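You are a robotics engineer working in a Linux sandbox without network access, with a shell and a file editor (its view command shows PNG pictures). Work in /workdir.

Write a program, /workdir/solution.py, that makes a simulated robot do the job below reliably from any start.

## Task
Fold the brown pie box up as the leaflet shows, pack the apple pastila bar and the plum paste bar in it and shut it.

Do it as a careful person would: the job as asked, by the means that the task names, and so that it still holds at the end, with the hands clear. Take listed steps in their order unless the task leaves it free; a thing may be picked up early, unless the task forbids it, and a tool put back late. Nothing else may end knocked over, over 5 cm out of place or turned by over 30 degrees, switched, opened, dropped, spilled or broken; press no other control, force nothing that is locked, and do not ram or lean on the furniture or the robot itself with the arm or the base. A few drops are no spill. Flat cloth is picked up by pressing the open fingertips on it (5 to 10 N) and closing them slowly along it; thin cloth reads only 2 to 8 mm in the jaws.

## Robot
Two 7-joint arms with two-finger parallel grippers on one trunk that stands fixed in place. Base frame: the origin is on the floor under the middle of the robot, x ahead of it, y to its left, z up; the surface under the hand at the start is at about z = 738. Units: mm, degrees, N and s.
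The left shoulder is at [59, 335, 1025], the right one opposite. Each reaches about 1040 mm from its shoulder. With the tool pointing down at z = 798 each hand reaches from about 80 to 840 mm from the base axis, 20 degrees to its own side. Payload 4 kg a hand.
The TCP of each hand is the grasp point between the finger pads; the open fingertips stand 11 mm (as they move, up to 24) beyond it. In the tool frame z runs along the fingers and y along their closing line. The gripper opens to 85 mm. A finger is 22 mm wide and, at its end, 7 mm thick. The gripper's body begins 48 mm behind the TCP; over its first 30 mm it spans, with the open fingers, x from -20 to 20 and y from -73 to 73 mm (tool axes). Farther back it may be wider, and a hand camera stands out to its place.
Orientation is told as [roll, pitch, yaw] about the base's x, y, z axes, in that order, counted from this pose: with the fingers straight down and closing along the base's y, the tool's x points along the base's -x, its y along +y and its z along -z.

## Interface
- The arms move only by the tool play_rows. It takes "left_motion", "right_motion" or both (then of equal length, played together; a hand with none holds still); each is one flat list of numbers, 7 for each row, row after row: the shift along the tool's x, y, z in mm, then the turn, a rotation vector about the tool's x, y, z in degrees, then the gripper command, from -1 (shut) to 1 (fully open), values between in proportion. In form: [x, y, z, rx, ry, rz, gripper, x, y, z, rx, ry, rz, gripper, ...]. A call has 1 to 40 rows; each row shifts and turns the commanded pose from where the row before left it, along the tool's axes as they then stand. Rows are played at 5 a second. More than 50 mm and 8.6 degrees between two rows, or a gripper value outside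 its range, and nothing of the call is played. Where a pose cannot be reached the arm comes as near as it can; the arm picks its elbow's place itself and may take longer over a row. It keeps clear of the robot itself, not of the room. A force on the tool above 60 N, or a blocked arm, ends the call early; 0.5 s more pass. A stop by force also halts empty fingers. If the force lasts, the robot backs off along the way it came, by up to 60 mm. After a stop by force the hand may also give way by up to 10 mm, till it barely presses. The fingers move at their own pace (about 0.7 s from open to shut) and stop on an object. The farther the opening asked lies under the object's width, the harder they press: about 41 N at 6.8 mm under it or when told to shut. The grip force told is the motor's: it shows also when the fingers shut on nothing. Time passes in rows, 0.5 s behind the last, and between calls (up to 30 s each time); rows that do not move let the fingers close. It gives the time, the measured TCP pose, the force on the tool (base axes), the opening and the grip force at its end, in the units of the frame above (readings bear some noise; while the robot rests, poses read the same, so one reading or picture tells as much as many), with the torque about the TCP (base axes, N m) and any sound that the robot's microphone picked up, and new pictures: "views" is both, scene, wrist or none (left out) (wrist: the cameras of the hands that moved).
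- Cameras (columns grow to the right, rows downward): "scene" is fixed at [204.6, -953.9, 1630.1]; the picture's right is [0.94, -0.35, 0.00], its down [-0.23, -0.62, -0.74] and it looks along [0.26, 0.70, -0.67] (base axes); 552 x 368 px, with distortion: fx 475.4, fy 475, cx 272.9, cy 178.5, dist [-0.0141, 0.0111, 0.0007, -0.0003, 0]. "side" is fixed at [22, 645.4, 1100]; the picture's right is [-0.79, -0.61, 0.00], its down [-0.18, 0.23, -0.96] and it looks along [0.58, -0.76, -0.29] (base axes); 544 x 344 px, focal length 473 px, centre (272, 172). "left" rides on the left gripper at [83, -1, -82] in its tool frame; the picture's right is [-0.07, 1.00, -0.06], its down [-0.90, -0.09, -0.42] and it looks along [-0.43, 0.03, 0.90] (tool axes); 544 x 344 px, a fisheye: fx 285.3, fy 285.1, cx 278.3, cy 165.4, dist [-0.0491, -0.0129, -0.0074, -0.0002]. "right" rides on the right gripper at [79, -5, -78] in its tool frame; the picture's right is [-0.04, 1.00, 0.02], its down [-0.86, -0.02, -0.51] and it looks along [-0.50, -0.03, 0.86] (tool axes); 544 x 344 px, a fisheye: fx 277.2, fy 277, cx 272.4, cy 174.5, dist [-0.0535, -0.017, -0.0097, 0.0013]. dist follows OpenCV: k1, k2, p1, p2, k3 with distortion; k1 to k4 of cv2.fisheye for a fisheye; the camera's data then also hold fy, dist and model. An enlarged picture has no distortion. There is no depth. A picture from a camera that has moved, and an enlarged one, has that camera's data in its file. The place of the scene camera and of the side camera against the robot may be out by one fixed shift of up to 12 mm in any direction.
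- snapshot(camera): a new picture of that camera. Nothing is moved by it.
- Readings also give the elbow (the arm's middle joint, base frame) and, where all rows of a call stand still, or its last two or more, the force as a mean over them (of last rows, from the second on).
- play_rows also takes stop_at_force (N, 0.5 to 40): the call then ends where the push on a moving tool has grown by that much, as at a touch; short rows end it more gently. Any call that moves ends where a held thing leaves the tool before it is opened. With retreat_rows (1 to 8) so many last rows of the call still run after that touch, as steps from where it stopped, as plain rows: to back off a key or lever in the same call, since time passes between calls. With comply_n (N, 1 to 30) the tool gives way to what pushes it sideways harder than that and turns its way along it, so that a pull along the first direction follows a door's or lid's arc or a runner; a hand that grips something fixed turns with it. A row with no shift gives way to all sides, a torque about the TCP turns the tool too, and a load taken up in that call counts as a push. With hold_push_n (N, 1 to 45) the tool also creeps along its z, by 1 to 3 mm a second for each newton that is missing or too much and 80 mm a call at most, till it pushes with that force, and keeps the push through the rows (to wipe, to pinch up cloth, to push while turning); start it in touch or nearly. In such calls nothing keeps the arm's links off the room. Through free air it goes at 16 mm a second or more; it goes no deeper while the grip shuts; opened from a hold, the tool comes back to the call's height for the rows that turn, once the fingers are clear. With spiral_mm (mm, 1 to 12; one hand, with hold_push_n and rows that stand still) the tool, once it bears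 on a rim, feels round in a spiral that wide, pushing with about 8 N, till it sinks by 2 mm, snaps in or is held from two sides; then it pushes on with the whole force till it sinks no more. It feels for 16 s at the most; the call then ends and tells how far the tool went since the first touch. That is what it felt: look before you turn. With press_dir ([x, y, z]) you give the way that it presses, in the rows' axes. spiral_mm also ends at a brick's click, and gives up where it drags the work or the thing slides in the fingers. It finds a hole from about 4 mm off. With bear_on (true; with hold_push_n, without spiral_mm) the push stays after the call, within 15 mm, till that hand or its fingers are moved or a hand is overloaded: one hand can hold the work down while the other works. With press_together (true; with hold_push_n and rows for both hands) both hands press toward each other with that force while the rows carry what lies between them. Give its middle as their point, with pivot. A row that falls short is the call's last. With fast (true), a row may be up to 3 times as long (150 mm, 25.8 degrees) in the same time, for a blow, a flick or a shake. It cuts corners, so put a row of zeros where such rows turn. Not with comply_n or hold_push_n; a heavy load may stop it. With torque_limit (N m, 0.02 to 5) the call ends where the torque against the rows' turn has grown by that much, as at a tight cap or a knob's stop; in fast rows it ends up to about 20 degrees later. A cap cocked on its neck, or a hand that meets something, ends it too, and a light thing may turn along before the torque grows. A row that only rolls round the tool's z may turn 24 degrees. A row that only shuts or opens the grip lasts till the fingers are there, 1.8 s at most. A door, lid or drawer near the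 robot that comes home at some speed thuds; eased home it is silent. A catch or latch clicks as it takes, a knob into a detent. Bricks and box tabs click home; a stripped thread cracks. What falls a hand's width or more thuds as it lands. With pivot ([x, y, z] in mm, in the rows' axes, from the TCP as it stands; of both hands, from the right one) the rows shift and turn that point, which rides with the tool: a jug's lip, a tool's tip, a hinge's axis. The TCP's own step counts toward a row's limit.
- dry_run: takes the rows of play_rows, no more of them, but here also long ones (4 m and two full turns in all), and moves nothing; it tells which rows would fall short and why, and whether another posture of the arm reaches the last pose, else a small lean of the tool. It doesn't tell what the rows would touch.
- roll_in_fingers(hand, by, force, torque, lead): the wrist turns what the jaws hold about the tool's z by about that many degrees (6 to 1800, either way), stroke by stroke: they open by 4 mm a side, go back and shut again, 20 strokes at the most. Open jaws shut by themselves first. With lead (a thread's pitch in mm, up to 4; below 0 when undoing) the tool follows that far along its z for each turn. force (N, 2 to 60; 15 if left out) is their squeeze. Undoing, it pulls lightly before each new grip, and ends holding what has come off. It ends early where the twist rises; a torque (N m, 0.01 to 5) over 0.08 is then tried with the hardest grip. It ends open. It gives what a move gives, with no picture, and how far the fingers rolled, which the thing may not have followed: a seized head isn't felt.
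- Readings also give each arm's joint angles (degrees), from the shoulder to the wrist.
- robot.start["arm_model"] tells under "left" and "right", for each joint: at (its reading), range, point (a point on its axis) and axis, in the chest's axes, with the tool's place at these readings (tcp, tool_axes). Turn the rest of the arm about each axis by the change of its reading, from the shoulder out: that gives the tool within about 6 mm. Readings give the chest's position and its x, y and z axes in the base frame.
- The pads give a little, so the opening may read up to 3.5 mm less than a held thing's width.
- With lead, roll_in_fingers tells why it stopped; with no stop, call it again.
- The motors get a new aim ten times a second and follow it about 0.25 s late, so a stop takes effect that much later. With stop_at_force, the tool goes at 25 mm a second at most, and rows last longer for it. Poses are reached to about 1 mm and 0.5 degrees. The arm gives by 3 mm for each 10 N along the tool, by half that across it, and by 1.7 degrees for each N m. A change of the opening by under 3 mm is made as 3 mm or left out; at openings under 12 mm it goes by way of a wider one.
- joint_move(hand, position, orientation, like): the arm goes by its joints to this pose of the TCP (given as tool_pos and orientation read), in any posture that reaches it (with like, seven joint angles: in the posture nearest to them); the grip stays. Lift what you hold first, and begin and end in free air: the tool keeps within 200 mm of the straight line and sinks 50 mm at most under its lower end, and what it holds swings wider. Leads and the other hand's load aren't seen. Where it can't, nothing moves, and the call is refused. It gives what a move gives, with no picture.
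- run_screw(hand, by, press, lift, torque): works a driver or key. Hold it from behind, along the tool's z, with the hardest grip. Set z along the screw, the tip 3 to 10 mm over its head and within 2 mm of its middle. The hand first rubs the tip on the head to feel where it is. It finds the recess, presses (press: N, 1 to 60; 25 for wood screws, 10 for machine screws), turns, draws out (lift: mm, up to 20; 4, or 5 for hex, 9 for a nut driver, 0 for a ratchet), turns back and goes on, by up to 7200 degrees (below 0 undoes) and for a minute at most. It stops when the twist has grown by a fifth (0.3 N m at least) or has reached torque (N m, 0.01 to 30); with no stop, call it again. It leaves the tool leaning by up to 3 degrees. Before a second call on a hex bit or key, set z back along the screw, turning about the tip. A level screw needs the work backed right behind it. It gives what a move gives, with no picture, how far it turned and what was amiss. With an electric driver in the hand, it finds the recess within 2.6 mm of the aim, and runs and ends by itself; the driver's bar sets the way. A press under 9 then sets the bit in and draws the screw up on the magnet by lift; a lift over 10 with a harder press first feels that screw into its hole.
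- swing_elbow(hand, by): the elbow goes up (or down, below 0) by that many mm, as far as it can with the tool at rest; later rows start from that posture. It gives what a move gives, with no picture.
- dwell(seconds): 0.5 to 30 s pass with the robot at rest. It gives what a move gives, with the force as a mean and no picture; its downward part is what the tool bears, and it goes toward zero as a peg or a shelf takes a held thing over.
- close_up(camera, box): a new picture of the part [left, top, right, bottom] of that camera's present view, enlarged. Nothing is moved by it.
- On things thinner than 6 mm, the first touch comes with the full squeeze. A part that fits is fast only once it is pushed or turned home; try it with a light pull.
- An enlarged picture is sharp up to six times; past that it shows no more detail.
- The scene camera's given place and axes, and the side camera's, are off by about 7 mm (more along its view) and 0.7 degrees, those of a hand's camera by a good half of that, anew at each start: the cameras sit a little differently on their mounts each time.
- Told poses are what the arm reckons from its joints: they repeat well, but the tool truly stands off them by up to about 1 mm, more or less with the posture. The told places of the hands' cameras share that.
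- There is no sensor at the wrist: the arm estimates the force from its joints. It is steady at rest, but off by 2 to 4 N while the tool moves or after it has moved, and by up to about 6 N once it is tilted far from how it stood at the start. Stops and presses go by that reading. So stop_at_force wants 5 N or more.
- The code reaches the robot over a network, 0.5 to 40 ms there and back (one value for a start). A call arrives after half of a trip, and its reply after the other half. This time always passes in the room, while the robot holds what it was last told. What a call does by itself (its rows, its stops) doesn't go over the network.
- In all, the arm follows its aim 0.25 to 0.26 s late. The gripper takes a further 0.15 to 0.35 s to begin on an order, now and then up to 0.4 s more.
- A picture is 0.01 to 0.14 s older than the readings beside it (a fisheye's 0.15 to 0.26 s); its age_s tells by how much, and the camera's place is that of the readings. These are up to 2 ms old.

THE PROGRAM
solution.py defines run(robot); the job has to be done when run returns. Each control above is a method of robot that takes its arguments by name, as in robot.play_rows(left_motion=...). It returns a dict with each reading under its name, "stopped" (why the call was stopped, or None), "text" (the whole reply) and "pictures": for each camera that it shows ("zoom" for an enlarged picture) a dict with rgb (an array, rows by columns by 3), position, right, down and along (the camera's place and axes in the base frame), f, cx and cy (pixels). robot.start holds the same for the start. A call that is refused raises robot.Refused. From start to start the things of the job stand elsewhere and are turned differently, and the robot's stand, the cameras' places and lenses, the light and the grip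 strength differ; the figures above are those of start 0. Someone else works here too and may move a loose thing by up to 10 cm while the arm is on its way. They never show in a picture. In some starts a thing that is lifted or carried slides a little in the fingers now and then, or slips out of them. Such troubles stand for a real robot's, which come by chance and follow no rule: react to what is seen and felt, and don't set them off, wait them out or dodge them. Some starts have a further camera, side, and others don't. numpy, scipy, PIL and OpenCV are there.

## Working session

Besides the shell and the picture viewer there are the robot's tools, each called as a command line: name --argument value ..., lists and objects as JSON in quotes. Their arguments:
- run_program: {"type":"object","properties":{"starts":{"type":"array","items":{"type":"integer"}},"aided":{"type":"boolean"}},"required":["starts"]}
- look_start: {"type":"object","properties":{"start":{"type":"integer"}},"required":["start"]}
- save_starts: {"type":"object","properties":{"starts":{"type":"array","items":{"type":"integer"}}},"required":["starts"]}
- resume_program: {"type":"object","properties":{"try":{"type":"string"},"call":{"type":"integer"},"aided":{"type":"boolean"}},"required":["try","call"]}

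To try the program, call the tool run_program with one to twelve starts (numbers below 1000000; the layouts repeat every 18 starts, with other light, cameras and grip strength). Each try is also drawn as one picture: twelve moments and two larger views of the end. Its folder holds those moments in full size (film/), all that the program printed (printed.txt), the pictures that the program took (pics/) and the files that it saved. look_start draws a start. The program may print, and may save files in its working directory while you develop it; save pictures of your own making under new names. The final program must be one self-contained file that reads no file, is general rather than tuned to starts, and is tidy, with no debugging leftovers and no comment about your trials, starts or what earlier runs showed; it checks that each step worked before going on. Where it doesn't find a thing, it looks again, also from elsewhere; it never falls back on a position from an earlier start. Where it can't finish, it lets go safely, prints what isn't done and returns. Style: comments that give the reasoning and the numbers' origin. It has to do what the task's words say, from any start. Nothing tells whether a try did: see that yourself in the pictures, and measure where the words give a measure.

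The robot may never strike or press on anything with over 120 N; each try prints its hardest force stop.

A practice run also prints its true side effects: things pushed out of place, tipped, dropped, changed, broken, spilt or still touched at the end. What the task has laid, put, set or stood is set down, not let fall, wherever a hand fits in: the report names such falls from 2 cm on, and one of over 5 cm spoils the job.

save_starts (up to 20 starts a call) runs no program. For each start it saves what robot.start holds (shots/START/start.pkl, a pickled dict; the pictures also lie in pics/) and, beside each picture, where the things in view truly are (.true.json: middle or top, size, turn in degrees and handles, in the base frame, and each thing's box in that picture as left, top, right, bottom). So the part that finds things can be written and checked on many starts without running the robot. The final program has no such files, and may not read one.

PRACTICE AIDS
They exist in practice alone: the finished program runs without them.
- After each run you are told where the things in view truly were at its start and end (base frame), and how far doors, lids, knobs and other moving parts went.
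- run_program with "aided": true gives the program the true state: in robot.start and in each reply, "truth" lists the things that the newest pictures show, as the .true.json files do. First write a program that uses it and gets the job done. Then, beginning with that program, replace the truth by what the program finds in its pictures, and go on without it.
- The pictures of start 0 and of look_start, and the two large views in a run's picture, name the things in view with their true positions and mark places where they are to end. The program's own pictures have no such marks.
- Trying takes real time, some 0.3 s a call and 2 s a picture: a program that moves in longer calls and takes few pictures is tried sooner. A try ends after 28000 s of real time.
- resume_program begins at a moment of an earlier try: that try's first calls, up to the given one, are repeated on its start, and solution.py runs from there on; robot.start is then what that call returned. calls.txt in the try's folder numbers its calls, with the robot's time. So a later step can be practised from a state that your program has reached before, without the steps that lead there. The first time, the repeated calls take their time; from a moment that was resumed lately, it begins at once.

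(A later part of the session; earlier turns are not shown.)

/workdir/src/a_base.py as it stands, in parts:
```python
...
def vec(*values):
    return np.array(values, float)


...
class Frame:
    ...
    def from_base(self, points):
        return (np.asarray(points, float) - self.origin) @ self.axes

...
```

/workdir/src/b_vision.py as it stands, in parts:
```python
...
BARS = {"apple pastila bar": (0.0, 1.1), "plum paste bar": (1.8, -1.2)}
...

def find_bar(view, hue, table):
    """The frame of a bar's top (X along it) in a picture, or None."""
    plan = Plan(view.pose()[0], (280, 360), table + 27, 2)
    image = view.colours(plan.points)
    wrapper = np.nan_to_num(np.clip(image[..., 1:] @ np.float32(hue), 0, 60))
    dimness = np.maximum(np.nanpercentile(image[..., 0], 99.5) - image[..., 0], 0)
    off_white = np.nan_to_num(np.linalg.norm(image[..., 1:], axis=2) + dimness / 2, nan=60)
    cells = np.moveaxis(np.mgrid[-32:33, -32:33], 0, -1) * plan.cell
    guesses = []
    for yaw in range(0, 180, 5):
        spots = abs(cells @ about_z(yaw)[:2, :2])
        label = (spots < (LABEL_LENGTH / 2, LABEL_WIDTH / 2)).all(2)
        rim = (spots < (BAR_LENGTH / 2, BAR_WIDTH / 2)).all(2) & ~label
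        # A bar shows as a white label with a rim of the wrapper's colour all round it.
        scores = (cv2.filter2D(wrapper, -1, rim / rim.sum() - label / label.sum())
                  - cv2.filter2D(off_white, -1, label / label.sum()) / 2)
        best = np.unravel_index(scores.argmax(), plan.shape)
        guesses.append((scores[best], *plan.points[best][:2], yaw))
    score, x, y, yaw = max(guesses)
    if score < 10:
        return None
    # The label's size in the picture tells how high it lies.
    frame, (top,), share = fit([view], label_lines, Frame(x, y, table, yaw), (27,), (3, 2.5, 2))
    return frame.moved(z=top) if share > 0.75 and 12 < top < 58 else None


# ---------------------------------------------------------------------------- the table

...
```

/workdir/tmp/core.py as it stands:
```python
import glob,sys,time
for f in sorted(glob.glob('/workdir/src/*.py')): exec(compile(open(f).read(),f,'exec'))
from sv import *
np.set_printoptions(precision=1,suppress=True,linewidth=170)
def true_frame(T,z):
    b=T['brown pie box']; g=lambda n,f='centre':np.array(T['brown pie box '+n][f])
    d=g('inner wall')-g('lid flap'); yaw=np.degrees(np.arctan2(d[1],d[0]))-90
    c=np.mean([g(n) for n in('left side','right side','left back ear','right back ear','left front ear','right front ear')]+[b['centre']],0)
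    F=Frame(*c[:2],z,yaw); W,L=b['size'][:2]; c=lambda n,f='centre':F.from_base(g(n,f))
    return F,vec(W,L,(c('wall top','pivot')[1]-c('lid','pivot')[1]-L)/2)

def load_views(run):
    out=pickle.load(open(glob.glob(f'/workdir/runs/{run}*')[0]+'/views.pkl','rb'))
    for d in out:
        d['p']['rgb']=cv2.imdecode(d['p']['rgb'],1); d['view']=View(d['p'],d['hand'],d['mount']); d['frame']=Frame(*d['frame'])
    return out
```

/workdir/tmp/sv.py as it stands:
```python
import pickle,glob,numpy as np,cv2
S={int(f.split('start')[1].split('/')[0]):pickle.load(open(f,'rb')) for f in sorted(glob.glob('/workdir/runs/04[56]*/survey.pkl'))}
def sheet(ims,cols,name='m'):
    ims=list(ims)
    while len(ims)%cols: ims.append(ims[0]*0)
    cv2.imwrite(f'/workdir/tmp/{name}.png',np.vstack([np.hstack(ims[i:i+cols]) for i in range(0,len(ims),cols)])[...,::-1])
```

run_program --starts '[19,22,25,20,3,8]' --aided true

```text
start 19: the program ran to its end; ended at 751 s after 262 calls; force stops 0; side effects: none; picture: runs/058_start19/film.png
truly, at the start (base frame, mm): brown pie box middle [605.0, -243.0, 743.0], turned 147.0 degrees; apple pastila bar middle [727.0, 136.0, 762.0], turned -122.0 degrees; brown pie box inside top [604.0, -245.0, 744.0], turned 147.0 degrees; plum paste bar middle [769.0, 92.0, 762.0], turned -124.0 degrees; brown pie box back wall middle [547.0, -333.0, 743.0], turned to -0.0 degrees (shut 90.0, open 0.0); brown pie box right back ear middle [467.0, -280.0, 743.0], turned to 0.0 degrees (shut 90.0, open 0.0); brown pie box lid middle [491.0, -418.0, 743.0], turned to 0.0 degrees (shut 90.0, open 0.0); brown pie box left back ear middle [627.0, -385.0, 743.0], turned to 0.0 degrees (shut 90.0, open 0.0); brown pie box right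 lid wing middle [418.0, -374.0, 743.0], turned to 0.0 degrees (shut 90.0, open 0.0); brown pie box left lid wing middle [560.0, -467.0, 743.0], turned to 0.0 degrees (shut 90.0, open 0.0); brown pie box right side middle [526.0, -191.0, 743.0], turned to -0.0 degrees (shut 90.0, open 0.0); brown pie box left side middle [685.0, -296.0, 743.0], turned to -0.0 degrees (shut 90.0, open 0.0); brown pie box lid flap middle [437.0, -499.0, 743.0], turned to 0.0 degrees (shut 90.0, open 0.0); sweets board middle [745.0, 119.0, 748.0], turned -31.0 degrees; brown pie box front wall middle [664.0, -154.0, 743.0], turned to -0.0 degrees (shut 90.0, open 0.0); brown pie box right front ear middle [584.0, -103.0, 743.0], turned to -0.0 degrees (shut 90.0, open 0.0)
truly, at the end (base frame, mm): brown pie box middle [570.0, -126.0, 743.0], turned 171.0 degrees; apple pastila bar middle [578.0, -82.0, 755.0], turned 171.0 degrees; brown pie box inside top [570.0, -128.0, 744.0], turned 171.0 degrees; plum paste bar middle [768.0, 90.0, 762.0], turned -126.0 degrees; brown pie box lid flap middle [533.0, -347.0, 905.0], turned to 53.8 degrees (shut 90.0, open 0.0); brown pie box wall top middle [583.0, -48.0, 793.0], turned to 84.0 degrees (shut 90.0, open 0.0); brown pie box right side middle [500.0, -114.0, 768.0], turned to 89.0 degrees (shut 90.0, open 0.0); brown pie box right front ear middle [540.0, -41.0, 768.0], turned to 89.5 degrees (shut 90.0, open 0.0); brown pie box inner wall middle [582.0, -52.0, 769.0], turned to 95.1 degrees (shut 90.0, open 0.0); brown pie box front wall middle [584.0, -45.0, 768.0], turned to 89.4 degrees (shut 90.0, open 0.0); brown pie box right back ear middle [514.0, -198.0, 768.0], turned to 87.6 degrees (shut 90.0, open 0.0); brown pie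 box lid middle [541.0, -297.0, 830.0], turned to 6.4 degrees (shut 90.0, open 0.0); brown pie box left front ear middle [626.0, -56.0, 768.0], turned to 89.5 degrees (shut 90.0, open 0.0); brown pie box left side middle [640.0, -138.0, 768.0], turned to 89.0 degrees (shut 90.0, open 0.0); brown pie box right lid wing middle [479.0, -276.0, 845.0], turned to 94.1 degrees (shut 90.0, open 0.0); brown pie box left back ear middle [600.0, -212.0, 768.0], turned to 86.7 degrees (shut 90.0, open 0.0)
truly, parts that move: brown pie box back wall turns from 90 (shut) to 0 (open) degrees: -0 at the start, -1.8 to 90.5 on the way, 39.6 at the end; brown pie box right back ear turns from 90 (shut) to 0 (open) degrees: 0 at the start, -78.9 to 150.8 on the way, 87.6 at the end; brown pie box lid turns from 90 (shut) to 0 (open) degrees: 0 at the start, -2.2 to 19.5 on the way, 6.4 at the end; brown pie box left back ear turns from 90 (shut) to 0 (open) degrees: 0 at the start, -75.1 to 149.4 on the way, 86.7 at the end; brown pie box right lid wing turns from 90 (shut) to 0 (open) degrees: 0 at the start, -0.7 to 172 on the way, 94.1 at the end; brown pie box left lid wing turns from 90 (shut) to 0 (open) degrees: 0 at the start, 0 to 172 on the way, 94 at the end; brown pie box right side turns from 90 (shut) to 0 (open) degrees: -0 at the start, -0 to 161.3 on the way, 89 at the end; brown pie box left side turns from 90 (shut) to 0 (open) degrees: -0 at the start, -0 to 160.2 on the way, 89 at the end
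WLH[142 165 50]; @[576 -231 -13]; ns87 fs85 nfe-39 ffe-35 nbe-38 fbe-35; nfe87 ffe87 nbe88 fbe87; fw31 wt33; fs89 fw90 wt70 iw110; wt87 iw94; @[571 -128 -9]; bw83 nw55 fwg56 flap54; bw1 nw94 fwg94; bw41 lid6; FAILED pack_plum_bar call 262: the plum paste bar can't be laid in the box

start 22: the program ran to its end; ended at 696 s after 229 calls; force stops 0; side effects: none; picture: runs/058_start22/film.png
truly, at the start (base frame, mm): brown pie box middle [680.0, -194.0, 732.0], turned 179.0 degrees; apple pastila bar middle [569.0, 233.0, 750.0], turned -116.0 degrees; brown pie box inside top [680.0, -196.0, 734.0], turned 179.0 degrees; plum paste bar middle [617.0, 182.0, 750.0], turned 73.0 degrees; brown pie box right side middle [585.0, -193.0, 732.0], turned to -0.0 degrees (shut 90.0, open 0.0); brown pie box right back ear middle [584.0, -292.0, 732.0], turned to 0.0 degrees (shut 90.0, open 0.0); brown pie box right front ear middle [587.0, -94.0, 732.0], turned to -0.0 degrees (shut 90.0, open 0.0); sweets board middle [593.0, 212.0, 737.0], turned -35.0 degrees; brown pie box back wall middle [679.0, -294.0, 732.0], turned to -0.0 degrees (shut 90.0, open 0.0); brown pie box right lid wing middle [593.0, -390.0, 732.0], turned to 0.0 degrees (shut 90.0, open 0.0); brown pie box front wall middle [682.0, -94.0, 732.0], turned to -0.0 degrees (shut 90.0, open 0.0); brown pie box wall top middle [682.0, -66.0, 732.0], turned to -0.0 degrees (shut 90.0, open 0.0); brown pie box lid middle [677.0, -389.0, 732.0], turned to 0.0 degrees (shut 90.0, open 0.0); brown pie box inner wall middle [683.0, -39.0, 732.0], turned to 0.0 degrees (shut 90.0, open 0.0); brown pie box left side middle [776.0, -196.0, 732.0], turned to -0.0 degrees (shut 90.0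, open 0.0); brown pie box left back ear middle [774.0, -295.0, 732.0], turned to 0.0 degrees (shut 90.0, open 0.0)
truly, at the end (base frame, mm): brown pie box middle [573.0, -122.0, 732.0], turned 172.0 degrees; apple pastila bar middle [579.0, -85.0, 744.0], turned 173.0 degrees; brown pie box inside top [573.0, -123.0, 734.0], turned 172.0 degrees; plum paste bar middle [571.0, -145.0, 744.0], turned -7.0 degrees; sweets board middle [593.0, 212.0, 737.0], turned -35.0 degrees; orange t-shirt middle [684.0, -638.0, 762.0], its own corners (two of the hem, then the upper outer ends) [[690.0, -717.0, 732.0], [681.0, -645.0, 732.0], [782.0, -587.0, 732.0], [608.0, -694.0, 732.0]], the middle of its top edge [706.0, -554.0, 736.0], 21% lying open; brown pie box right back ear middle [520.0, -188.0, 757.0], turned to 89.5 degrees (shut 90.0, open 0.0); brown pie box back wall middle [563.0, -197.0, 757.0], turned to 88.7 degrees (shut 90.0, open 0.0); brown pie box left back ear middle [606.0, -199.0, 757.0], turned to 89.5 degrees (shut 90.0, open 0.0)
truly, parts that move: brown pie box right side turns from 90 (shut) to 0 (open) degrees: -0 at the start, -0 to 161.3 on the way, 89.5 at the end; brown pie box right back ear turns from 90 (shut) to 0 (open) degrees: 0 at the start, -78.9 to 150.6 on the way, 89.5 at the end; brown pie box right front ear turns from 90 (shut) to 0 (open) degrees: -0 at the start, -78.9 to 149.2 on the way, 89.5 at the end; brown pie box back wall turns from 90 (shut) to 0 (open) degrees: -0 at the start, -1.4 to 90.5 on the way, 88.7 at the end; brown pie box right lid wing turns from 90 (shut) to 0 (open) degrees: 0 at the start, -0.7 to 172 on the way, 94 at the end; brown pie box front wall turns from 90 (shut) to 0 (open) degrees: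 -0 at the start, -0.2 to 90.5 on the way, 89.5 at the end; brown pie box wall top turns from 90 (shut) to 0 (open) degrees: -0 at the start, -0.2 to 97.1 on the way, 82.8 at the end; brown pie box lid turns from 90 (shut) to 0 (open) degrees: 0 at the start, -1.9 to 92.3 on the way, 92.3 at the end
gap 0.3; WLH[141 151 49]; @[580 -236 -9]; ns87 fs84 nfe-39 ffe-33 nbe-39 fbe-33; nfe87 ffe88 nbe88 fbe87; fw30 wt31 iw4; fs88 fw90 wt72 iw108; wt84 iw97; @[574 -126 -7]; bw36 nw56 fwg56 flap54; bw3 nw94 fwg93; bw43 lid7; bw89 lid92 flap88; DONE

start 25: the program ran to its end; ended at 702 s after 233 calls; force stops 0; side effects: none; picture: runs/058_start25/film.png
truly, at the start (base frame, mm): brown pie box middle [484.0, -354.0, 737.0], turned 171.0 degrees; apple pastila bar middle [504.0, 49.0, 755.0], turned 75.0 degrees; brown pie box inside top [484.0, -355.0, 739.0], turned 171.0 degrees; plum paste bar middle [583.0, 68.0, 755.0], turned 74.0 degrees; brown pie box back wall middle [469.0, -456.0, 737.0], turned to -0.0 degrees (shut 90.0, open 0.0); brown pie box left side middle [592.0, -370.0, 737.0], turned to -0.0 degrees (shut 90.0, open 0.0); brown pie box left back ear middle [576.0, -472.0, 737.0], turned to 0.0 degrees (shut 90.0, open 0.0); brown pie box right side middle [377.0, -337.0, 737.0], turned to -0.0 degrees (shut 90.0, open 0.0); brown pie box right back ear middle [362.0, -440.0, 737.0], turned to 0.0 degrees (shut 90.0, open 0.0); brown pie box front wall middle [500.0, -251.0, 737.0], turned to -0.0 degrees (shut 90.0, open 0.0); brown pie box lid middle [454.0, -553.0, 737.0], turned to 0.0 degrees (shut 90.0, open 0.0); brown pie box wall top middle [504.0, -222.0, 737.0], turned to -0.0 degrees (shut 90.0, open 0.0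); brown pie box left front ear middle [607.0, -265.0, 737.0], turned to -0.0 degrees (shut 90.0, open 0.0); brown pie box left lid wing middle [550.0, -571.0, 737.0], turned to 0.0 degrees (shut 90.0, open 0.0); brown pie box right front ear middle [393.0, -233.0, 737.0], turned to -0.0 degrees (shut 90.0, open 0.0); brown pie box right lid wing middle [357.0, -542.0, 737.0], turned to 0.0 degrees (shut 90.0, open 0.0)
truly, at the end (base frame, mm): brown pie box middle [535.0, -196.0, 737.0], turned 170.0 degrees; apple pastila bar middle [543.0, -157.0, 749.0], turned 170.0 degrees; brown pie box inside top [535.0, -198.0, 739.0], turned 170.0 degrees; plum paste bar middle [534.0, -216.0, 749.0], turned 171.0 degrees; brown pie box right back ear middle [470.0, -261.0, 763.0], turned to 89.5 degrees (shut 90.0, open 0.0); brown pie box back wall middle [522.0, -274.0, 763.0], turned to 87.6 degrees (shut 90.0, open 0.0); brown pie box left back ear middle [576.0, -279.0, 763.0], turned to 89.5 degrees (shut 90.0, open 0.0); brown pie box lid middle [534.0, -203.0, 787.0], turned to 93.6 degrees (shut 90.0, open 0.0); brown pie box right lid wing middle [459.0, -188.0, 767.0], turned to 93.3 degrees (shut 90.0, open 0.0); brown pie box right side middle [454.0, -183.0, 763.0], turned to 89.9 degrees (shut 90.0, open 0.0); brown pie box left lid wing middle [611.0, -213.0, 767.0], turned to 92.9 degrees (shut 90.0, open 0.0); brown pie box left side middle [617.0, -210.0, 763.0], turned to 89.8 degrees (shut 90.0, open 0.0); pie box leaflet middle [827.0, -430.0, 868.0], turned -84.0 degrees; brown pie box wall top middle [548.0, -123.0, 789.0], turned to 91.5 degrees (shut 90.0, open 0.0); orange t-shirt middle [567.0, -819.0, 768.0], its own corners (two of the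 hem, then the upper outer ends) [[562.0, -898.0, 737.0], [563.0, -825.0, 737.0], [671.0, -782.0, 737.0], [484.0, -864.0, 737.0]], the middle of its top edge [600.0, -739.0, 741.0], 21% lying open
truly, parts that move: brown pie box back wall turns from 90 (shut) to 0 (open) degrees: -0 at the start, -1.7 to 90.5 on the way, 87.6 at the end; brown pie box left side turns from 90 (shut) to 0 (open) degrees: -0 at the start, -0 to 160.7 on the way, 89.8 at the end; brown pie box left back ear turns from 90 (shut) to 0 (open) degrees: 0 at the start, -77.5 to 150.6 on the way, 89.5 at the end; brown pie box right side turns from 90 (shut) to 0 (open) degrees: -0 at the start, -0 to 161.4 on the way, 89.9 at the end; brown pie box right back ear turns from 90 (shut) to 0 (open) degrees: 0 at the start, -78.9 to 150.2 on the way, 89.5 at the end; brown pie box front wall turns from 90 (shut) to 0 (open) degrees: -0 at the start, -0.9 to 90.5 on the way, 89.4 at the end; brown pie box lid turns from 90 (shut) to 0 (open) degrees: 0 at the start, -1.8 to 93.6 on the way, 93.6 at the end; brown pie box wall top turns from 90 (shut) to 0 (open) degrees: -0 at the start, -0.2 to 96.8 on the way, 91.5 at the end
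gap 0.3; WLH[166 156 52]; @[547 -268 -14]; ns88 fs86 nfe-39 ffe-36 nbe-40 fbe-37; nfe87 ffe87 nbe87 fbe88; fw30 wt32 iw3; fs90 fw90 wt70 iw110; wt95 iw86; @[533 -203 -9]; bw84 nw56 fwg56 flap54; bw2 nw93 fwg93; wt92 bw42 lid8; bw88 lid94 flap86; DONE

start 20: the program ran to its end; ended at 692 s after 230 calls; force stops 0; side effects: none; picture: runs/058_start20/film.png
truly, at the start (base frame, mm): brown pie box middle [652.0, -208.0, 747.0], turned 160.0 degrees; apple pastila bar middle [515.0, 112.0, 765.0], turned -18.0 degrees; brown pie box inside top [652.0, -209.0, 748.0], turned 160.0 degrees; plum paste bar middle [530.0, 178.0, 765.0], turned -5.0 degrees; sweets board middle [515.0, 156.0, 751.0], turned -107.0 degrees; brown pie box right back ear middle [520.0, -262.0, 747.0], turned to 0.0 degrees (shut 90.0, open 0.0); brown pie box right lid wing middle [496.0, -360.0, 747.0], turned to 0.0 degrees (shut 90.0, open 0.0); brown pie box right front ear middle [586.0, -80.0, 747.0], turned to -0.0 degrees (shut 90.0, open 0.0); brown pie box right side middle [553.0, -171.0, 747.0], turned to -0.0 degrees (shut 90.0, open 0.0); brown pie box back wall middle [618.0, -301.0, 747.0], turned to -0.0 degrees (shut 90.0, open 0.0); brown pie box lid middle [586.0, -390.0, 747.0], turned to -0.0 degrees (shut 90.0, open 0.0); brown pie box inner wall middle [708.0, -55.0, 747.0], turned to -0.0 degrees (shut 90.0, open 0.0); brown pie box wall top middle [697.0, -84.0, 747.0], turned to -0.0 degrees (shut 90.0, open 0.0); brown pie box lid flap middle [555.0, -474.0, 747.0], turned to 0.0 degrees (shut 90.0, open 0.0); brown pie box front wall middle [686.0, -114.0, 747.0], turned to -0.0 degrees (shut 90.0, open 0.0); brown pie box left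 lid wing middle [674.0, -425.0, 747.0], turned to 0.0 degrees (shut 90.0, open 0.0)
truly, at the end (base frame, mm): brown pie box middle [566.0, -127.0, 747.0], turned 172.0 degrees; apple pastila bar middle [572.0, -96.0, 759.0], turned -8.0 degrees; brown pie box inside top [566.0, -128.0, 748.0], turned 172.0 degrees; plum paste bar middle [562.0, -155.0, 759.0], turned -8.0 degrees; sweets board middle [515.0, 156.0, 751.0], turned -107.0 degrees; brown pie box right back ear middle [508.0, -187.0, 775.0], turned to 89.6 degrees (shut 90.0, open 0.0); orange t-shirt middle [680.0, -653.0, 777.0], its own corners (two of the hem, then the upper outer ends) [[690.0, -732.0, 747.0], [676.0, -661.0, 746.0], [774.0, -597.0, 746.0], [607.0, -714.0, 746.0]], the middle of its top edge [696.0, -568.0, 750.0], 21% lying open; brown pie box back wall middle [556.0, -197.0, 775.0], turned to 89.9 degrees (shut 90.0, open 0.0); brown pie box left back ear middle [604.0, -200.0, 775.0], turned to 89.6 degrees (shut 90.0, open 0.0); brown pie box lid middle [565.0, -132.0, 803.0], turned to 90.5 degrees (shut 90.0, open 0.0); brown pie box right lid wing middle [495.0, -119.0, 781.0], turned to 94.9 degrees (shut 90.0, open 0.0); brown pie box right side middle [489.0, -116.0, 775.0], turned to 89.3 degrees (shut 90.0, open 0.0)
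truly, parts that move: brown pie box right back ear turns from 90 (shut) to 0 (open) degrees: 0 at the start, -78.9 to 149.4 on the way, 89.6 at the end; brown pie box right lid wing turns from 90 (shut) to 0 (open) degrees: 0 at the start, -0.3 to 172 on the way, 94.9 at the end; brown pie box right front ear turns from 90 (shut) to 0 (open) degrees: -0 at the start, -78.9 to 149.6 on the way, 89.6 at the end; brown pie box right side turns from 90 (shut) to 0 (open) degrees: -0 at the start, -0 to 161.8 on the way, 89.3 at the end; brown pie box back wall turns from 90 (shut) to 0 (open) degrees: -0 at the start, -1.6 to 90.4 on the way, 89.9 at the end; brown pie box lid turns from 90 (shut) to 0 (open) degrees: -0 at the start, -1.4 to 90.5 on the way, 90.5 at the end; brown pie box inner wall turns from 90 (shut) to 0 (open) degrees: -0 at the start, -0 to 127.2 on the way, 92.7 at the end; brown pie box wall top turns from 90 (shut) to 0 (open) degrees: -0 at the start, -0.2 to 88.9 on the way, 86.5 at the end
gap 1.0; WLH[155 142 57]; @[567 -220 -12]; ns88 fs87 nfe-40 ffe-38 nbe-40 fbe-38; nfe87 ffe88 nbe87 fbe87; fw32 wt9 iw31; nfe90 fw90 wt56 iw121; wt89 iw92; @[567 -133 -8]; bw32 nw56 fwg56 flap54; bw2 nw95 fwg95; bw42 lid7; bw90 lid90 flap90; DONE

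start 3: the program ran to its end; ended at 686 s after 228 calls; force stops 0; side effects: none; picture: runs/058_start3/film.png
truly, at the start (base frame, mm): brown pie box middle [613.0, -145.0, 749.0], turned 173.0 degrees; apple pastila bar middle [686.0, 161.0, 768.0], turned 30.0 degrees; brown pie box inside top [612.0, -146.0, 751.0], turned 173.0 degrees; plum paste bar middle [645.0, 226.0, 768.0], turned 55.0 degrees; brown pie box right back ear middle [498.0, -232.0, 749.0], turned to 0.0 degrees (shut 90.0, open 0.0); brown pie box right lid wing middle [496.0, -332.0, 749.0], turned to 0.0 degrees (shut 90.0, open 0.0); brown pie box back wall middle [600.0, -245.0, 749.0], turned to -0.0 degrees (shut 90.0, open 0.0); brown pie box right side middle [510.0, -132.0, 749.0], turned to -0.0 degrees (shut 90.0, open 0.0); brown pie box lid middle [589.0, -340.0, 749.0], turned to 0.0 degrees (shut 90.0, open 0.0); brown pie box lid flap middle [578.0, -430.0, 749.0], turned to 0.0 degrees (shut 90.0, open 0.0); sweets board middle [679.0, 206.0, 754.0], turned 131.0 degrees; brown pie box left lid wing middle [681.0, -354.0, 749.0], turned to 0.0 degrees (shut 90.0, open 0.0); brown pie box left back ear middle [703.0, -257.0, 749.0], turned to 0.0 degrees (shut 90.0, open 0.0); brown pie box right front ear middle [522.0, -32.0, 749.0], turned to -0.0 degrees (shut 90.0, open 0.0); brown pie box left side middle [716.0, -157.0, 749.0], turned to -0.0 degrees (shut 90.0, open 0.0); brown pie box front wall middle [625.0, -45.0, 749.0], turned to -0.0 degrees (shut 90.0, open 0.0)
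truly, at the end (base frame, mm): brown pie box middle [553.0, -124.0, 749.0], turned 168.0 degrees; apple pastila bar middle [560.0, -88.0, 761.0], turned -12.0 degrees; brown pie box inside top [552.0, -126.0, 751.0], turned 168.0 degrees; plum paste bar middle [548.0, -147.0, 761.0], turned -11.0 degrees; orange t-shirt middle [616.0, -623.0, 779.0], its own corners (two of the hem, then the upper outer ends) [[618.0, -702.0, 749.0], [612.0, -630.0, 749.0], [717.0, -578.0, 749.0], [537.0, -675.0, 749.0]], the middle of its top edge [642.0, -541.0, 753.0], 21% lying open; brown pie box back wall middle [538.0, -198.0, 775.0], turned to 87.6 degrees (shut 90.0, open 0.0); brown pie box right back ear middle [491.0, -184.0, 776.0], turned to 89.5 degrees (shut 90.0, open 0.0); brown pie box left back ear middle [586.0, -204.0, 776.0], turned to 89.5 degrees (shut 90.0, open 0.0); sweets board middle [679.0, 206.0, 754.0], turned 131.0 degrees; brown pie box lid middle [551.0, -131.0, 801.0], turned to 92.4 degrees (shut 90.0, open 0.0); brown pie box right lid wing middle [482.0, -114.0, 782.0], turned to 94.7 degrees (shut 90.0, open 0.0)
truly, parts that move: brown pie box right back ear turns from 90 (shut) to 0 (open) degrees: 0 at the start, -78.9 to 150.5 on the way, 89.5 at the end; brown pie box right lid wing turns from 90 (shut) to 0 (open) degrees: 0 at the start, -0.7 to 172 on the way, 94.7 at the end; brown pie box back wall turns from 90 (shut) to 0 (open) degrees: -0 at the start, -1.6 to 90.5 on the way, 87.6 at the end; brown pie box right side turns from 90 (shut) to 0 (open) degrees: -0 at the start, -0 to 161.4 on the way, 89.7 at the end; brown pie box lid turns from 90 (shut) to 0 (open) degrees: 0 at the start, -2.1 to 92.4 on the way, 92.4 at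 the end; brown pie box lid flap turns from 90 (shut) to 0 (open) degrees: 0 at the start, -1.5 to 105.4 on the way, 87.3 at the end; brown pie box left lid wing turns from 90 (shut) to 0 (open) degrees: 0 at the start, 0 to 172 on the way, 94.3 at the end; brown pie box left back ear turns from 90 (shut) to 0 (open) degrees: 0 at the start, -78.1 to 149.6 on the way, 89.5 at the end
gap 2.3; WLH[156 150 53]; @[551 -209 -12]; ns87 fs86 nfe-39 ffe-37 nbe-39 fbe-37; nfe88 ffe87 nbe87 fbe87; fw30 wt32; fw90 wt73 iw107; fs90 wt94 iw86; @[552 -131 -11]; bw35 nw56 fwg56 flap54; bw2 nw95 fwg94; bw41 lid7; bw88 lid92 flap87; DONE

start 8: the program ran to its end; ended at 580 s after 194 calls; force stops 0; side effects: none; picture: runs/058_start8/film.png
truly, at the start (base frame, mm): brown pie box middle [518.0, -302.0, 733.0], turned 167.0 degrees; apple pastila bar middle [575.0, 62.0, 751.0], turned 170.0 degrees; brown pie box inside top [517.0, -304.0, 734.0], turned 167.0 degrees; plum paste bar middle [577.0, -4.0, 751.0], turned -4.0 degrees; brown pie box left back ear middle [599.0, -423.0, 733.0], turned to 0.0 degrees (shut 90.0, open 0.0); brown pie box back wall middle [495.0, -399.0, 733.0], turned to -0.0 degrees (shut 90.0, open 0.0); brown pie box left lid wing middle [566.0, -515.0, 733.0], turned to 0.0 degrees (shut 90.0, open 0.0); brown pie box left side middle [621.0, -326.0, 733.0], turned to -0.0 degrees (shut 90.0, open 0.0); brown pie box lid middle [474.0, -491.0, 733.0], turned to 0.0 degrees (shut 90.0, open 0.0); pie box leaflet middle [803.0, -320.0, 864.0], turned -80.0 degrees; brown pie box right back ear middle [392.0, -375.0, 733.0], turned to 0.0 degrees (shut 90.0, open 0.0); brown pie box right lid wing middle [381.0,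 -472.0, 733.0], turned to 0.0 degrees (shut 90.0, open 0.0); brown pie box lid flap middle [454.0, -578.0, 733.0], turned to 0.0 degrees (shut 90.0, open 0.0); brown pie box right side middle [414.0, -278.0, 733.0], turned to -0.0 degrees (shut 90.0, open 0.0); brown pie box left front ear middle [643.0, -229.0, 733.0], turned to -0.0 degrees (shut 90.0, open 0.0); brown pie box front wall middle [540.0, -206.0, 733.0], turned to -0.0 degrees (shut 90.0, open 0.0)
truly, at the end (base frame, mm): brown pie box middle [528.0, -208.0, 733.0], turned 166.0 degrees; apple pastila bar middle [528.0, -207.0, 745.0], turned 166.0 degrees; brown pie box inside top [528.0, -210.0, 734.0], turned 166.0 degrees; plum paste bar middle [577.0, -4.0, 751.0], turned -4.0 degrees; brown pie box wall top middle [545.0, -140.0, 785.0], turned to 91.9 degrees (shut 90.0, open 0.0); brown pie box inner wall middle [544.0, -144.0, 759.0], turned to 87.3 degrees (shut 90.0, open 0.0); brown pie box front wall middle [545.0, -137.0, 759.0], turned to 89.5 degrees (shut 90.0, open 0.0); brown pie box left side middle [606.0, -227.0, 759.0], turned to 89.8 degrees (shut 90.0, open 0.0); brown pie box right side middle [451.0, -189.0, 759.0], turned to 89.9 degrees (shut 90.0, open 0.0); brown pie box left front ear middle [593.0, -152.0, 759.0], turned to 89.6 degrees (shut 90.0, open 0.0); brown pie box right front ear middle [497.0, -129.0, 759.0], turned to 89.6 degrees (shut 90.0, open 0.0); brown pie box left back ear middle [561.0, -289.0, 759.0], turned to 86.9 degrees (shut 90.0, open 0.0); brown pie box right back ear middle [462.0, -265.0, 759.0], turned to 87.2 degrees (shut 90.0, open 0.0); brown pie box lid flap middle [482.0, -400.0, 891.0], turned to 53.6 degrees (shut 90.0, open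 0.0); brown pie box back wall middle [506.0, -298.0, 750.0], turned to 41.8 degrees (shut 90.0, open 0.0); brown pie box lid middle [491.0, -361.0, 819.0], turned to 6.8 degrees (shut 90.0, open 0.0)
truly, parts that move: brown pie box left back ear turns from 90 (shut) to 0 (open) degrees: 0 at the start, -78.7 to 149.7 on the way, 86.9 at the end; brown pie box back wall turns from 90 (shut) to 0 (open) degrees: -0 at the start, -1.5 to 90.5 on the way, 41.8 at the end; brown pie box left lid wing turns from 90 (shut) to 0 (open) degrees: 0 at the start, -0.1 to 172 on the way, 94.1 at the end; brown pie box left side turns from 90 (shut) to 0 (open) degrees: -0 at the start, -0 to 161.1 on the way, 89.8 at the end; brown pie box lid turns from 90 (shut) to 0 (open) degrees: 0 at the start, -2.1 to 19.7 on the way, 6.8 at the end; brown pie box right back ear turns from 90 (shut) to 0 (open) degrees: 0 at the start, -78.9 to 150 on the way, 87.2 at the end; brown pie box right lid wing turns from 90 (shut) to 0 (open) degrees: 0 at the start, 0 to 172 on the way, 94.1 at the end; brown pie box lid flap turns from 90 (shut) to 0 (open) degrees: 0 at the start, -1.5 to 99.4 on the way, 53.6 at the end
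WLH[159 146 52]; @[510 -272 -11]; ns88 fs87 nfe-40 ffe-38 nbe-40 fbe-38; nfe87 ffe87 nbe87 fbe87; fw31 wt33; fw90 wt70 iw110; wt95 iw86; @[528 -209 -14]; bw34 nw56 fwg56 flap54; bw2 nw94 fwg94; bw42 lid7; FAILED pack_apple_bar call 194: the apple pastila bar can't be found
```

```bash
cd /workdir; sed -n '/== pack_plum/,$p' runs/058_start19/log.txt | sed -n '5,26p' | cut -c1-130; echo; sed -n '/lay_bar/,$p' runs/058_start8/log.txt | grep -v 'seek+' | cut -c1-100 | head -14; grep -h -A1 'lay_bar+13' runs/058*/log.txt | grep fit | awk '{printf "%s ", $NF}'
```

```text
199 seek+5 | l p[-11 254 263] e[-0 1 -1] F[-1 -0 -1] g84.8/0 |
   fit [766.   92.  740.7] 56.7 [35.3] 1.0
200 seek+8 | l p[100 264 135] e[0 0 0] F[-0 -0 0] g84.8/0 |
   fit [767.8  91.1 740.7] 56.7 [31.7] 1.0
201 pick_bar+5 | l p[161 244 59] e[-0 0 1] F[-1 1 0] g55.9/0 |
   fit [767.8  90.1 740.7] 56.6 [31.1] 1.0
202 pick_bar+11 | l p[163 243 29] e[1 0 0] F[-1 0 -0] g55.9/0 |
203 pick_bar+12 | l p[163 243 28] e[1 0 1] F[-1 0 -1] g46.7/0 |
204 pick_bar+13 | l p[163 243 17] e[1 0 -0] F[-0 -0 1] g46.7/0 |
205 grip_gently+7 | l p[163 243 18] e[1 0 0] F[-0 -0 1] g46.7/0 |
206 grip_gently+7 | l p[163 243 18] e[1 0 0] F[-0 -0 1] g44.8/3 |
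207 lay_bar+13 | l p[2 -21 71] e[1 -1 -0] F[1 1 -1] g44.0/0 |
   fit [ 569.3 -124.5  740.7] -9.4 [] 0.6
208 pack+12 | l p[1 -20 71] e[0 0 0] F[1 1 -0] g48.1/0 |
209 pack+13 | l p[1 -20 141] e[0 0 -0] F[-1 1 -2] g48.1/0 |
210 locate+7 | l p[-48 20 159] e[0 -0 1] F[0 -1 -0] g84.8/0 |
   fit [ 569.2 -125.   740.7] -8.9 [] 0.89
   fit [ 569.2 -125.   740.7] -8.9 [] 0.89
   fit [764.3  90.2 740.7] 57.1 [32.6] 1.0
211 seek+8 | l p[100 261 131] e[0 -1 -1] F[-1 -0 -1] g84.8/0 |
   fit [768.1  90.1 740.7] 56.9 [31.8] 1.0
212 pick_bar+5 | l p[162 243 59] e[0 0 0] F[-0 -0 -2] g55.9/0 |

180 lay_bar+13 | l p[-0 2 73] e[-0 1 -0] F[0 1 -0] g43.9/3 | apple[-0 2 77 -0 0]
   fit [ 528.1 -206.9  730.8] -13.7 [] 0.71
181 lay_bar+16 | l p[0 -0 22] e[0 -1 1] F[-0 1 0] g43.9/2 | apple[0 0 26 -0 0]
182 lay_bar+17 | l p[-0 0 11] e[-0 -1 0] F[1 1 0] g43.9/2 | apple[0 0 14 -0 0]
183 pack+12 | l p[-0 0 12] e[-0 -1 1] F[0 1 0] g47.9/0 |
184 pack+13 | l p[0 0 82] e[0 -1 1] F[1 0 0] g47.9/0 |
185 locate+7 | l p[-49 21 159] e[-1 1 -0] F[0 0 1] g85.0/0 |
   fit [ 527.7 -206.9  730.8] -13.7 [] 0.97
   fit [ 527.7 -206.9  730.8] -13.7 [] 0.97
   fit [ 527.6 -209.4  730.8] 166.5 [20.] 1.0
   fit [ 527.8 -209.6  730.8] 166.5 [20.4] 1.0
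0.78 0.6 0.64 0.66 0.64 0.67 0.65 0.71 0.72 0.76 0.71 0.78 0.83 0.66 0.74 0.71 
```

```bash
cd /workdir/tmp && cat > t4.py <<'E'
from core import *
import core,inspect
src=open('/workdir/src/b_vision.py').read(); s=src[src.index('def find_bar'):src.index('# ---------------------------------------------------------------------------- the table')]
exec(s.replace('    if score <','    global SC; SC=(score,x,y)\n    if score <'))
ims=[]
for run in sys.argv[1:]:
    o=[]
    for d in load_views(run):
        if not d['step'].startswith('pack'): continue
        name='apple pastila bar' if 'apple' in d['step'] else 'plum paste bar'; c=vec(*d['T'][name]['centre'])
        if c[2]-d['frame'].origin[2]>40: continue
        b=find_bar(d['view'],BARS[name],d['frame'].origin[2]); tray=abs(d['frame'].from_base(c)[1])<70
        o.append(('T' if tray else '')+f'{SC[0]:.0f}'+('?' if np.hypot(*(c[:2]-SC[1:]))>15 else '')+(f'/{np.hypot(*(b.origin-c)[:2]):.0f}' if b else '/-'))
        if tray and SC[0]<16: ims.append(d['p']['rgb'])
    print(run,*o[:14])
if ims: sheet(ims[:2],2)
E
python3 t4.py 058_start8 058_start3 058_start20 058_start22 058_start25 058_start19 055_start0 055_start5
```

```text
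058_start8 29/- 29/1 42/1 36/1 T7/- T17/2 T7/- T4/- T8/- T2?/- T9/- T8/- T17/3 T9/-
058_start3 7/- 40/1 45/1 38/1 T29/2 6?/- 46/1 52/2 49/2 T36/2
058_start20 27/1 28/1 35/1 30/1 T15/1 41/3 43/1 48/1 44/1 T22/0
058_start22 21/10 32/2 37/1 41/2 T13/1 42/4 43/1 44/2 43/2 T16/1
058_start25 36/0 34/1 43/1 38/1 T10/1 47/4 47/2 50/1 44/1 T27/1
058_start19 41/4 43/2 45/3 44/3 T11/2 42/5 45/3 44/1 45/1 -5?/- 37/6 43/2 47/2 -6?/-
055_start0 18/- 32/0 38/0 -5?/- 42/1 45/1
055_start5 -2?/- 43/1 47/0 -11?/- 45/2 49/1
```

View /workdir/tmp/m.png

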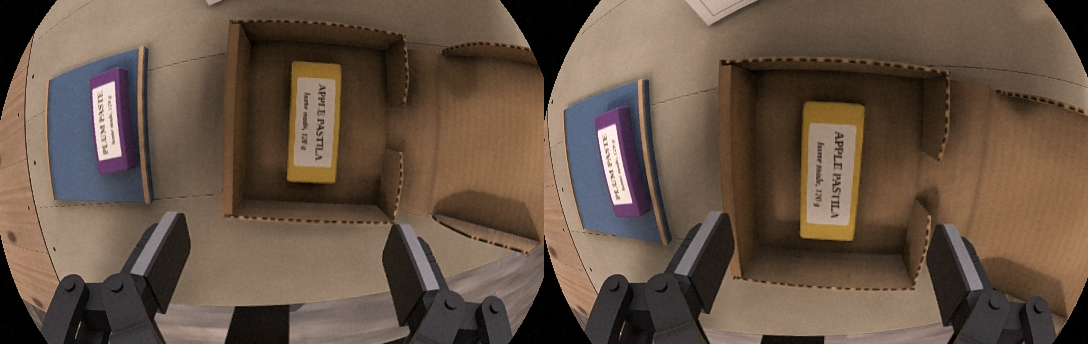

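```bash
cd /workdir; wc -l src/*.py; cat src/a_base.py
```

```text
  264 src/a_base.py
  387 src/b_vision.py
  712 src/c_job.py
 1363 total
"""Folds the pie box as its leaflet shows, packs the two bars in it and shuts it.

Positions are given in the box's frame unless said otherwise: the origin lies on the table
under the middle of the box's floor, X runs across the blank away from the robot, Y along it
toward the front wall (the robot's left), and Z up. Units are mm, degrees, N and s.

The card springs back: a crease held at an angle a for a few seconds stays at about
0.64 (a - 11). Whatever has to stand square by itself is therefore folded to 150 or more.
"""
import re

import cv2
import numpy as np
from scipy import ndimage
from scipy.optimize import least_squares
from scipy.spatial.transform import Rotation

HANDS = ("left", "right")
SIGN = {"left": 1, "right": -1}
SHOULDER = {hand: np.array([59.0, 335.0 * SIGN[hand], 1025.0]) for hand in HANDS}
WRIST = 309  # from the TCP back to the wrist's centre, by the arm model
DOWN = np.diag([-1.0, 1.0, -1.0])  # the tool's axes at orientation [0, 0, 0]


class Unfinished(Exception):
    """A step could not be done; the text says why."""


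# ---------------------------------------------------------------------------- geometry

def vec(*values):
    return np.array(values, float)


def sin(degrees):
    return np.sin(np.radians(degrees))


def cos(degrees):
    return np.cos(np.radians(degrees))


def turn(axis, degrees):
    return Rotation.from_rotvec(np.radians(degrees) * np.asarray(axis, float)).as_matrix()


def about_x(degrees):
    return turn((1, 0, 0), degrees)


def about_z(degrees):
    return turn((0, 0, 1), degrees)


def steps(first, last, count):
    """Even steps that leave out the first value and end on the last."""
    return np.linspace(first, last, count + 1)[1:]


def tool(yaw, lean_x=0, lean_y=0):
    """Axes of a tool that points down, its body leaning toward +X and +Y by these angles.

    At yaw 90 and 270 the jaws close along X, with the camera on the -Y and the +Y side;
    at yaw 180 they close along Y, with the camera on the +X side.
    """
    return turn((-lean_y, lean_x, 0), 1) @ about_z(yaw) @ DOWN


def tip_reach(opening):
    """How far the fingertips stand beyond the TCP: they swing on links 57.5 mm long."""
    return np.sqrt(57.5 ** 2 - (opening / 2 - 5.5) ** 2) - 33


def tip(point, axes, opening, offset=(0, 0)):
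    """The waypoint (TCP, axes, opening) that brings a spot of the fingertips to a point.

    The spot lies at `offset` along the tool's x and y from the middle between the tips.
    """
    return vec(*point) - axes @ vec(*offset, tip_reach(opening)), axes, opening


class Frame:
    """A place on the table: an origin in the base frame and a turn about the vertical."""

    def __init__(self, x=0.0, y=0.0, z=0.0, yaw=0.0):
        self.origin, self.yaw, self.axes = vec(x, y, z), float(yaw), about_z(yaw)

    def to_base(self, points):
        return np.asarray(points, float) @ self.axes.T + self.origin

    def from_base(self, points):
        return (np.asarray(points, float) - self.origin) @ self.axes

    def moved(self, x=0.0, y=0.0, yaw=0.0, z=0.0):
        """This frame shifted along its own axes and then turned."""
        return Frame(*self.to_base((x, y, z)), self.yaw + yaw)

    def near(self, other, distance, angle):
        return (np.linalg.norm(self.origin - other.origin) < distance
                and abs(self.yaw - other.yaw) < angle)


# ---------------------------------------------------------------------------- the arms

class Arms:
    """Plays waypoints given in `frame`, and keeps track of the poses last commanded."""

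    def __init__(self, robot):
        self.robot, self.reply, self.frame = robot, robot.start, Frame()
        self.aim = {hand: self._read(hand) for hand in HANDS}
        self.opening = {hand: min(85.0, self.width(hand)) for hand in HANDS}
        self.bearing = set()  # the hands that hold the card down
        self.heard = ""

    def _read(self, hand):
        angles = self.reply[hand + "_orientation"]
        return (vec(*self.reply[hand + "_tool_pos"]),
                Rotation.from_euler("xyz", angles, degrees=True).as_matrix() @ DOWN)

    def _local(self, hand, pose):
        return self.frame.from_base(pose[0]), self.frame.axes.T @ pose[1], self.opening[hand]

    def commanded(self, hand):
        return self._local(hand, self.aim[hand])

    def measured(self, hand):
        return self._local(hand, self._read(hand))

    def shifted(self, hand, shift=(0, 0, 0), opening=None):
        position, axes, now = self.commanded(hand)
        return position + vec(*shift), axes, now if opening is None else opening

    def tip_at(self, hand, offset=(0, 0)):
        position, axes, _ = self.measured(hand)
        return position + axes @ vec(*offset, tip_reach(self.width(hand)))

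    def width(self, hand):
        return self.reply[hand + "_gripper_width"]

    def grip(self, hand):
        return self.reply[hand + "_grip_force"]

    def force(self, hand):
        return self.frame.axes.T @ vec(*self.reply[hand + "_force"])

    def play(self, paths, **options):
        """Plays one row for each waypoint; says whether the rows ran to their end."""
        count = max(map(len, paths.values()))
        paths = {hand: path + path[-1:] * (count - len(path)) for hand, path in paths.items()}
        done = 0
        while done < count:
            motions = {}
            for hand, path in paths.items():
                rows = []
                for position, axes, opening in path[done:done + 40]:
                    before, was = self.aim[hand]
                    self.aim[hand] = self.frame.to_base(position), self.frame.axes @ axes
                    self.opening[hand] = opening
                    rotation = Rotation.from_matrix(was.T @ self.aim[hand][1])
                    rows += [*(was.T @ (self.aim[hand][0] - before)),
                             *rotation.as_rotvec(degrees=True), opening / 42.5 - 1]
                motions[hand + "_motion"] = [float(value) for value in rows]
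            self.reply = self.robot.play_rows(**motions, **options)
            text = self.reply["text"]
            self.heard += " ".join(re.findall(r"heard: (.*)", text))
            fell_short = re.search(r".*(out of reach|short by|would meet).*", text)
            if self.reply["stopped"] or fell_short:
                # The robot then commands the poses at which the hands stand.
                self.aim = {hand: self._read(hand) for hand in HANDS}
            if fell_short:
                raise Unfinished("an arm can't take a pose: " + fell_short[0])
            if not self.reply["stopped"]:
                done += 40
            elif "held thing left" in text:
                # Card that slides between the pads sets this off too. The steps judge their
                # grips by the jaws' readings, so the rows go on.
                done += max(1, int(re.search(r"stopped in row (\d+)", text)[1]) - 1)
            else:
                return False
        return True

    def route(self, hand, waypoints, step, twist=8):
        """Rows along straight lines through the waypoints, `step` mm and `twist` degrees apart."""
        path, (start, was, _) = [], self.commanded(hand)
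        for position, axes, opening in waypoints:
            rotation = Rotation.from_matrix(was.T @ axes).as_rotvec(degrees=True)
            count = np.ceil(max(1, np.linalg.norm(position - start) / step,
                                np.linalg.norm(rotation) / twist))
            path += [(start + (position - start) * k, was @ turn(rotation, k), opening)
                     for k in steps(0, 1, int(count))]
            start, was = position, axes
        return path

    def follow(self, paths, **options):
        if not self.play(paths, **options):
            raise Unfinished("a hand was stopped: " + str(self.reply["stopped"]))

    def stroke(self, hand, *waypoints, step=6, rest=0, **options):
        """A move in touch with something, with `rest` still rows at its end."""
        path = self.route(hand, waypoints, step)
        self.follow({hand: path + path[-1:] * rest}, **options)

    def move(self, hand, *waypoints, step=35, **options):
        """A move that ends in free air.

        Where the hand comes to rest is then taken for the commanded pose, which cancels the
        arm's sag and whatever a press has crept.
        """
        self.stroke(hand, *waypoints, step=step, rest=2, **options)
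        self.aim[hand] = self._read(hand)

    def jaws(self, hand, opening):
        """Sets the jaws and gives the width at which they stop."""
        self.follow({hand: [self.shifted(hand, opening=opening)] * 4})
        return self.width(hand)

    def unwind(self, hand, waypoint):
        """Goes by the joints to a posture with the elbow up and the wrist's roll in mid range."""
        position, axes = self.frame.to_base(waypoint[0]), self.frame.axes @ waypoint[1]
        angles = Rotation.from_matrix(axes @ DOWN).as_euler("xyz", degrees=True)
        out = position - SHOULDER[hand]
        bearing = np.degrees(np.arctan2(out[1], out[0]))
        roll = (angles[2] - bearing) % 360 - 180
        like = vec(-SIGN[hand] * bearing, 45, 0, 70, 0, 60, -SIGN[hand] * roll)
        self.reply = self.robot.joint_move(hand=hand, position=position.tolist(),
                                           orientation=angles.tolist(), like=like.tolist())
        self.aim[hand] = self._read(hand)

    def within_reach(self, hand, waypoint):
        """The waypoint, drawn level toward the shoulder till the arm is short of full stretch."""
        position, axes, opening = waypoint
        out = position - WRIST * axes[:, 2] - self.frame.from_base(SHOULDER[hand])
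        spare = np.sqrt(690 ** 2 - out[2] ** 2) / np.hypot(*out[:2])  # the links add up to 735
        return position - vec(*out[:2], 0) * max(0, 1 - spare), axes, opening

    def feel(self, hand, depth):
        """Lowers the hand till it touches, and gives the height of its fingertips there."""
        if self.play({hand: self.route(hand, [self.shifted(hand, (0, 0, -depth))], 2)},
                     stop_at_force=7):
            raise Unfinished("the table isn't where the pictures show it")
        # A stop gives way a little, so the tips are laid on again before the height is read.
        self.stroke(hand, self.shifted(hand, (0, 0, -3)), step=1.5, rest=2)
        return self.tip_at(hand)[2]

    def press(self, hand, force, rows, **options):
        """Pushes straight down, giving way sideways so that the bending arm drags nothing."""
        waypoint = self.commanded(hand)
        self.follow({hand: [waypoint] * rows}, hold_push_n=force, comply_n=2,
                    press_dir=(-waypoint[1][2]).tolist(), **options)

    def hold(self, hand, spot, axes):
        """Pins the card to the table. With 40 N the table's friction bears 12 N sideways."""
        self.move(hand, tip((*spot, 75), axes, 0))
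        self.stroke(hand, tip((*spot, 14), axes, 0), tip((*spot, 9), axes, 0), step=25)
        # The arm counts as blocked where its shoulder bears about 30 N m.
        lever = np.linalg.norm((self.aim[hand][0] - SHOULDER[hand])[:2]) / 1000
        self.press(hand, min(40, 25.5 / lever), 16, bear_on=True)
        self.bearing.add(hand)

    def release(self, hand, lift=75):
        """Eases a push off before lifting, so that the card isn't flicked away."""
        self.bearing.discard(hand)
        self.press(hand, 1, 14)
        self.move(hand, self.shifted(hand, (0, 0, 6)), self.shifted(hand, (0, 0, lift)))
```

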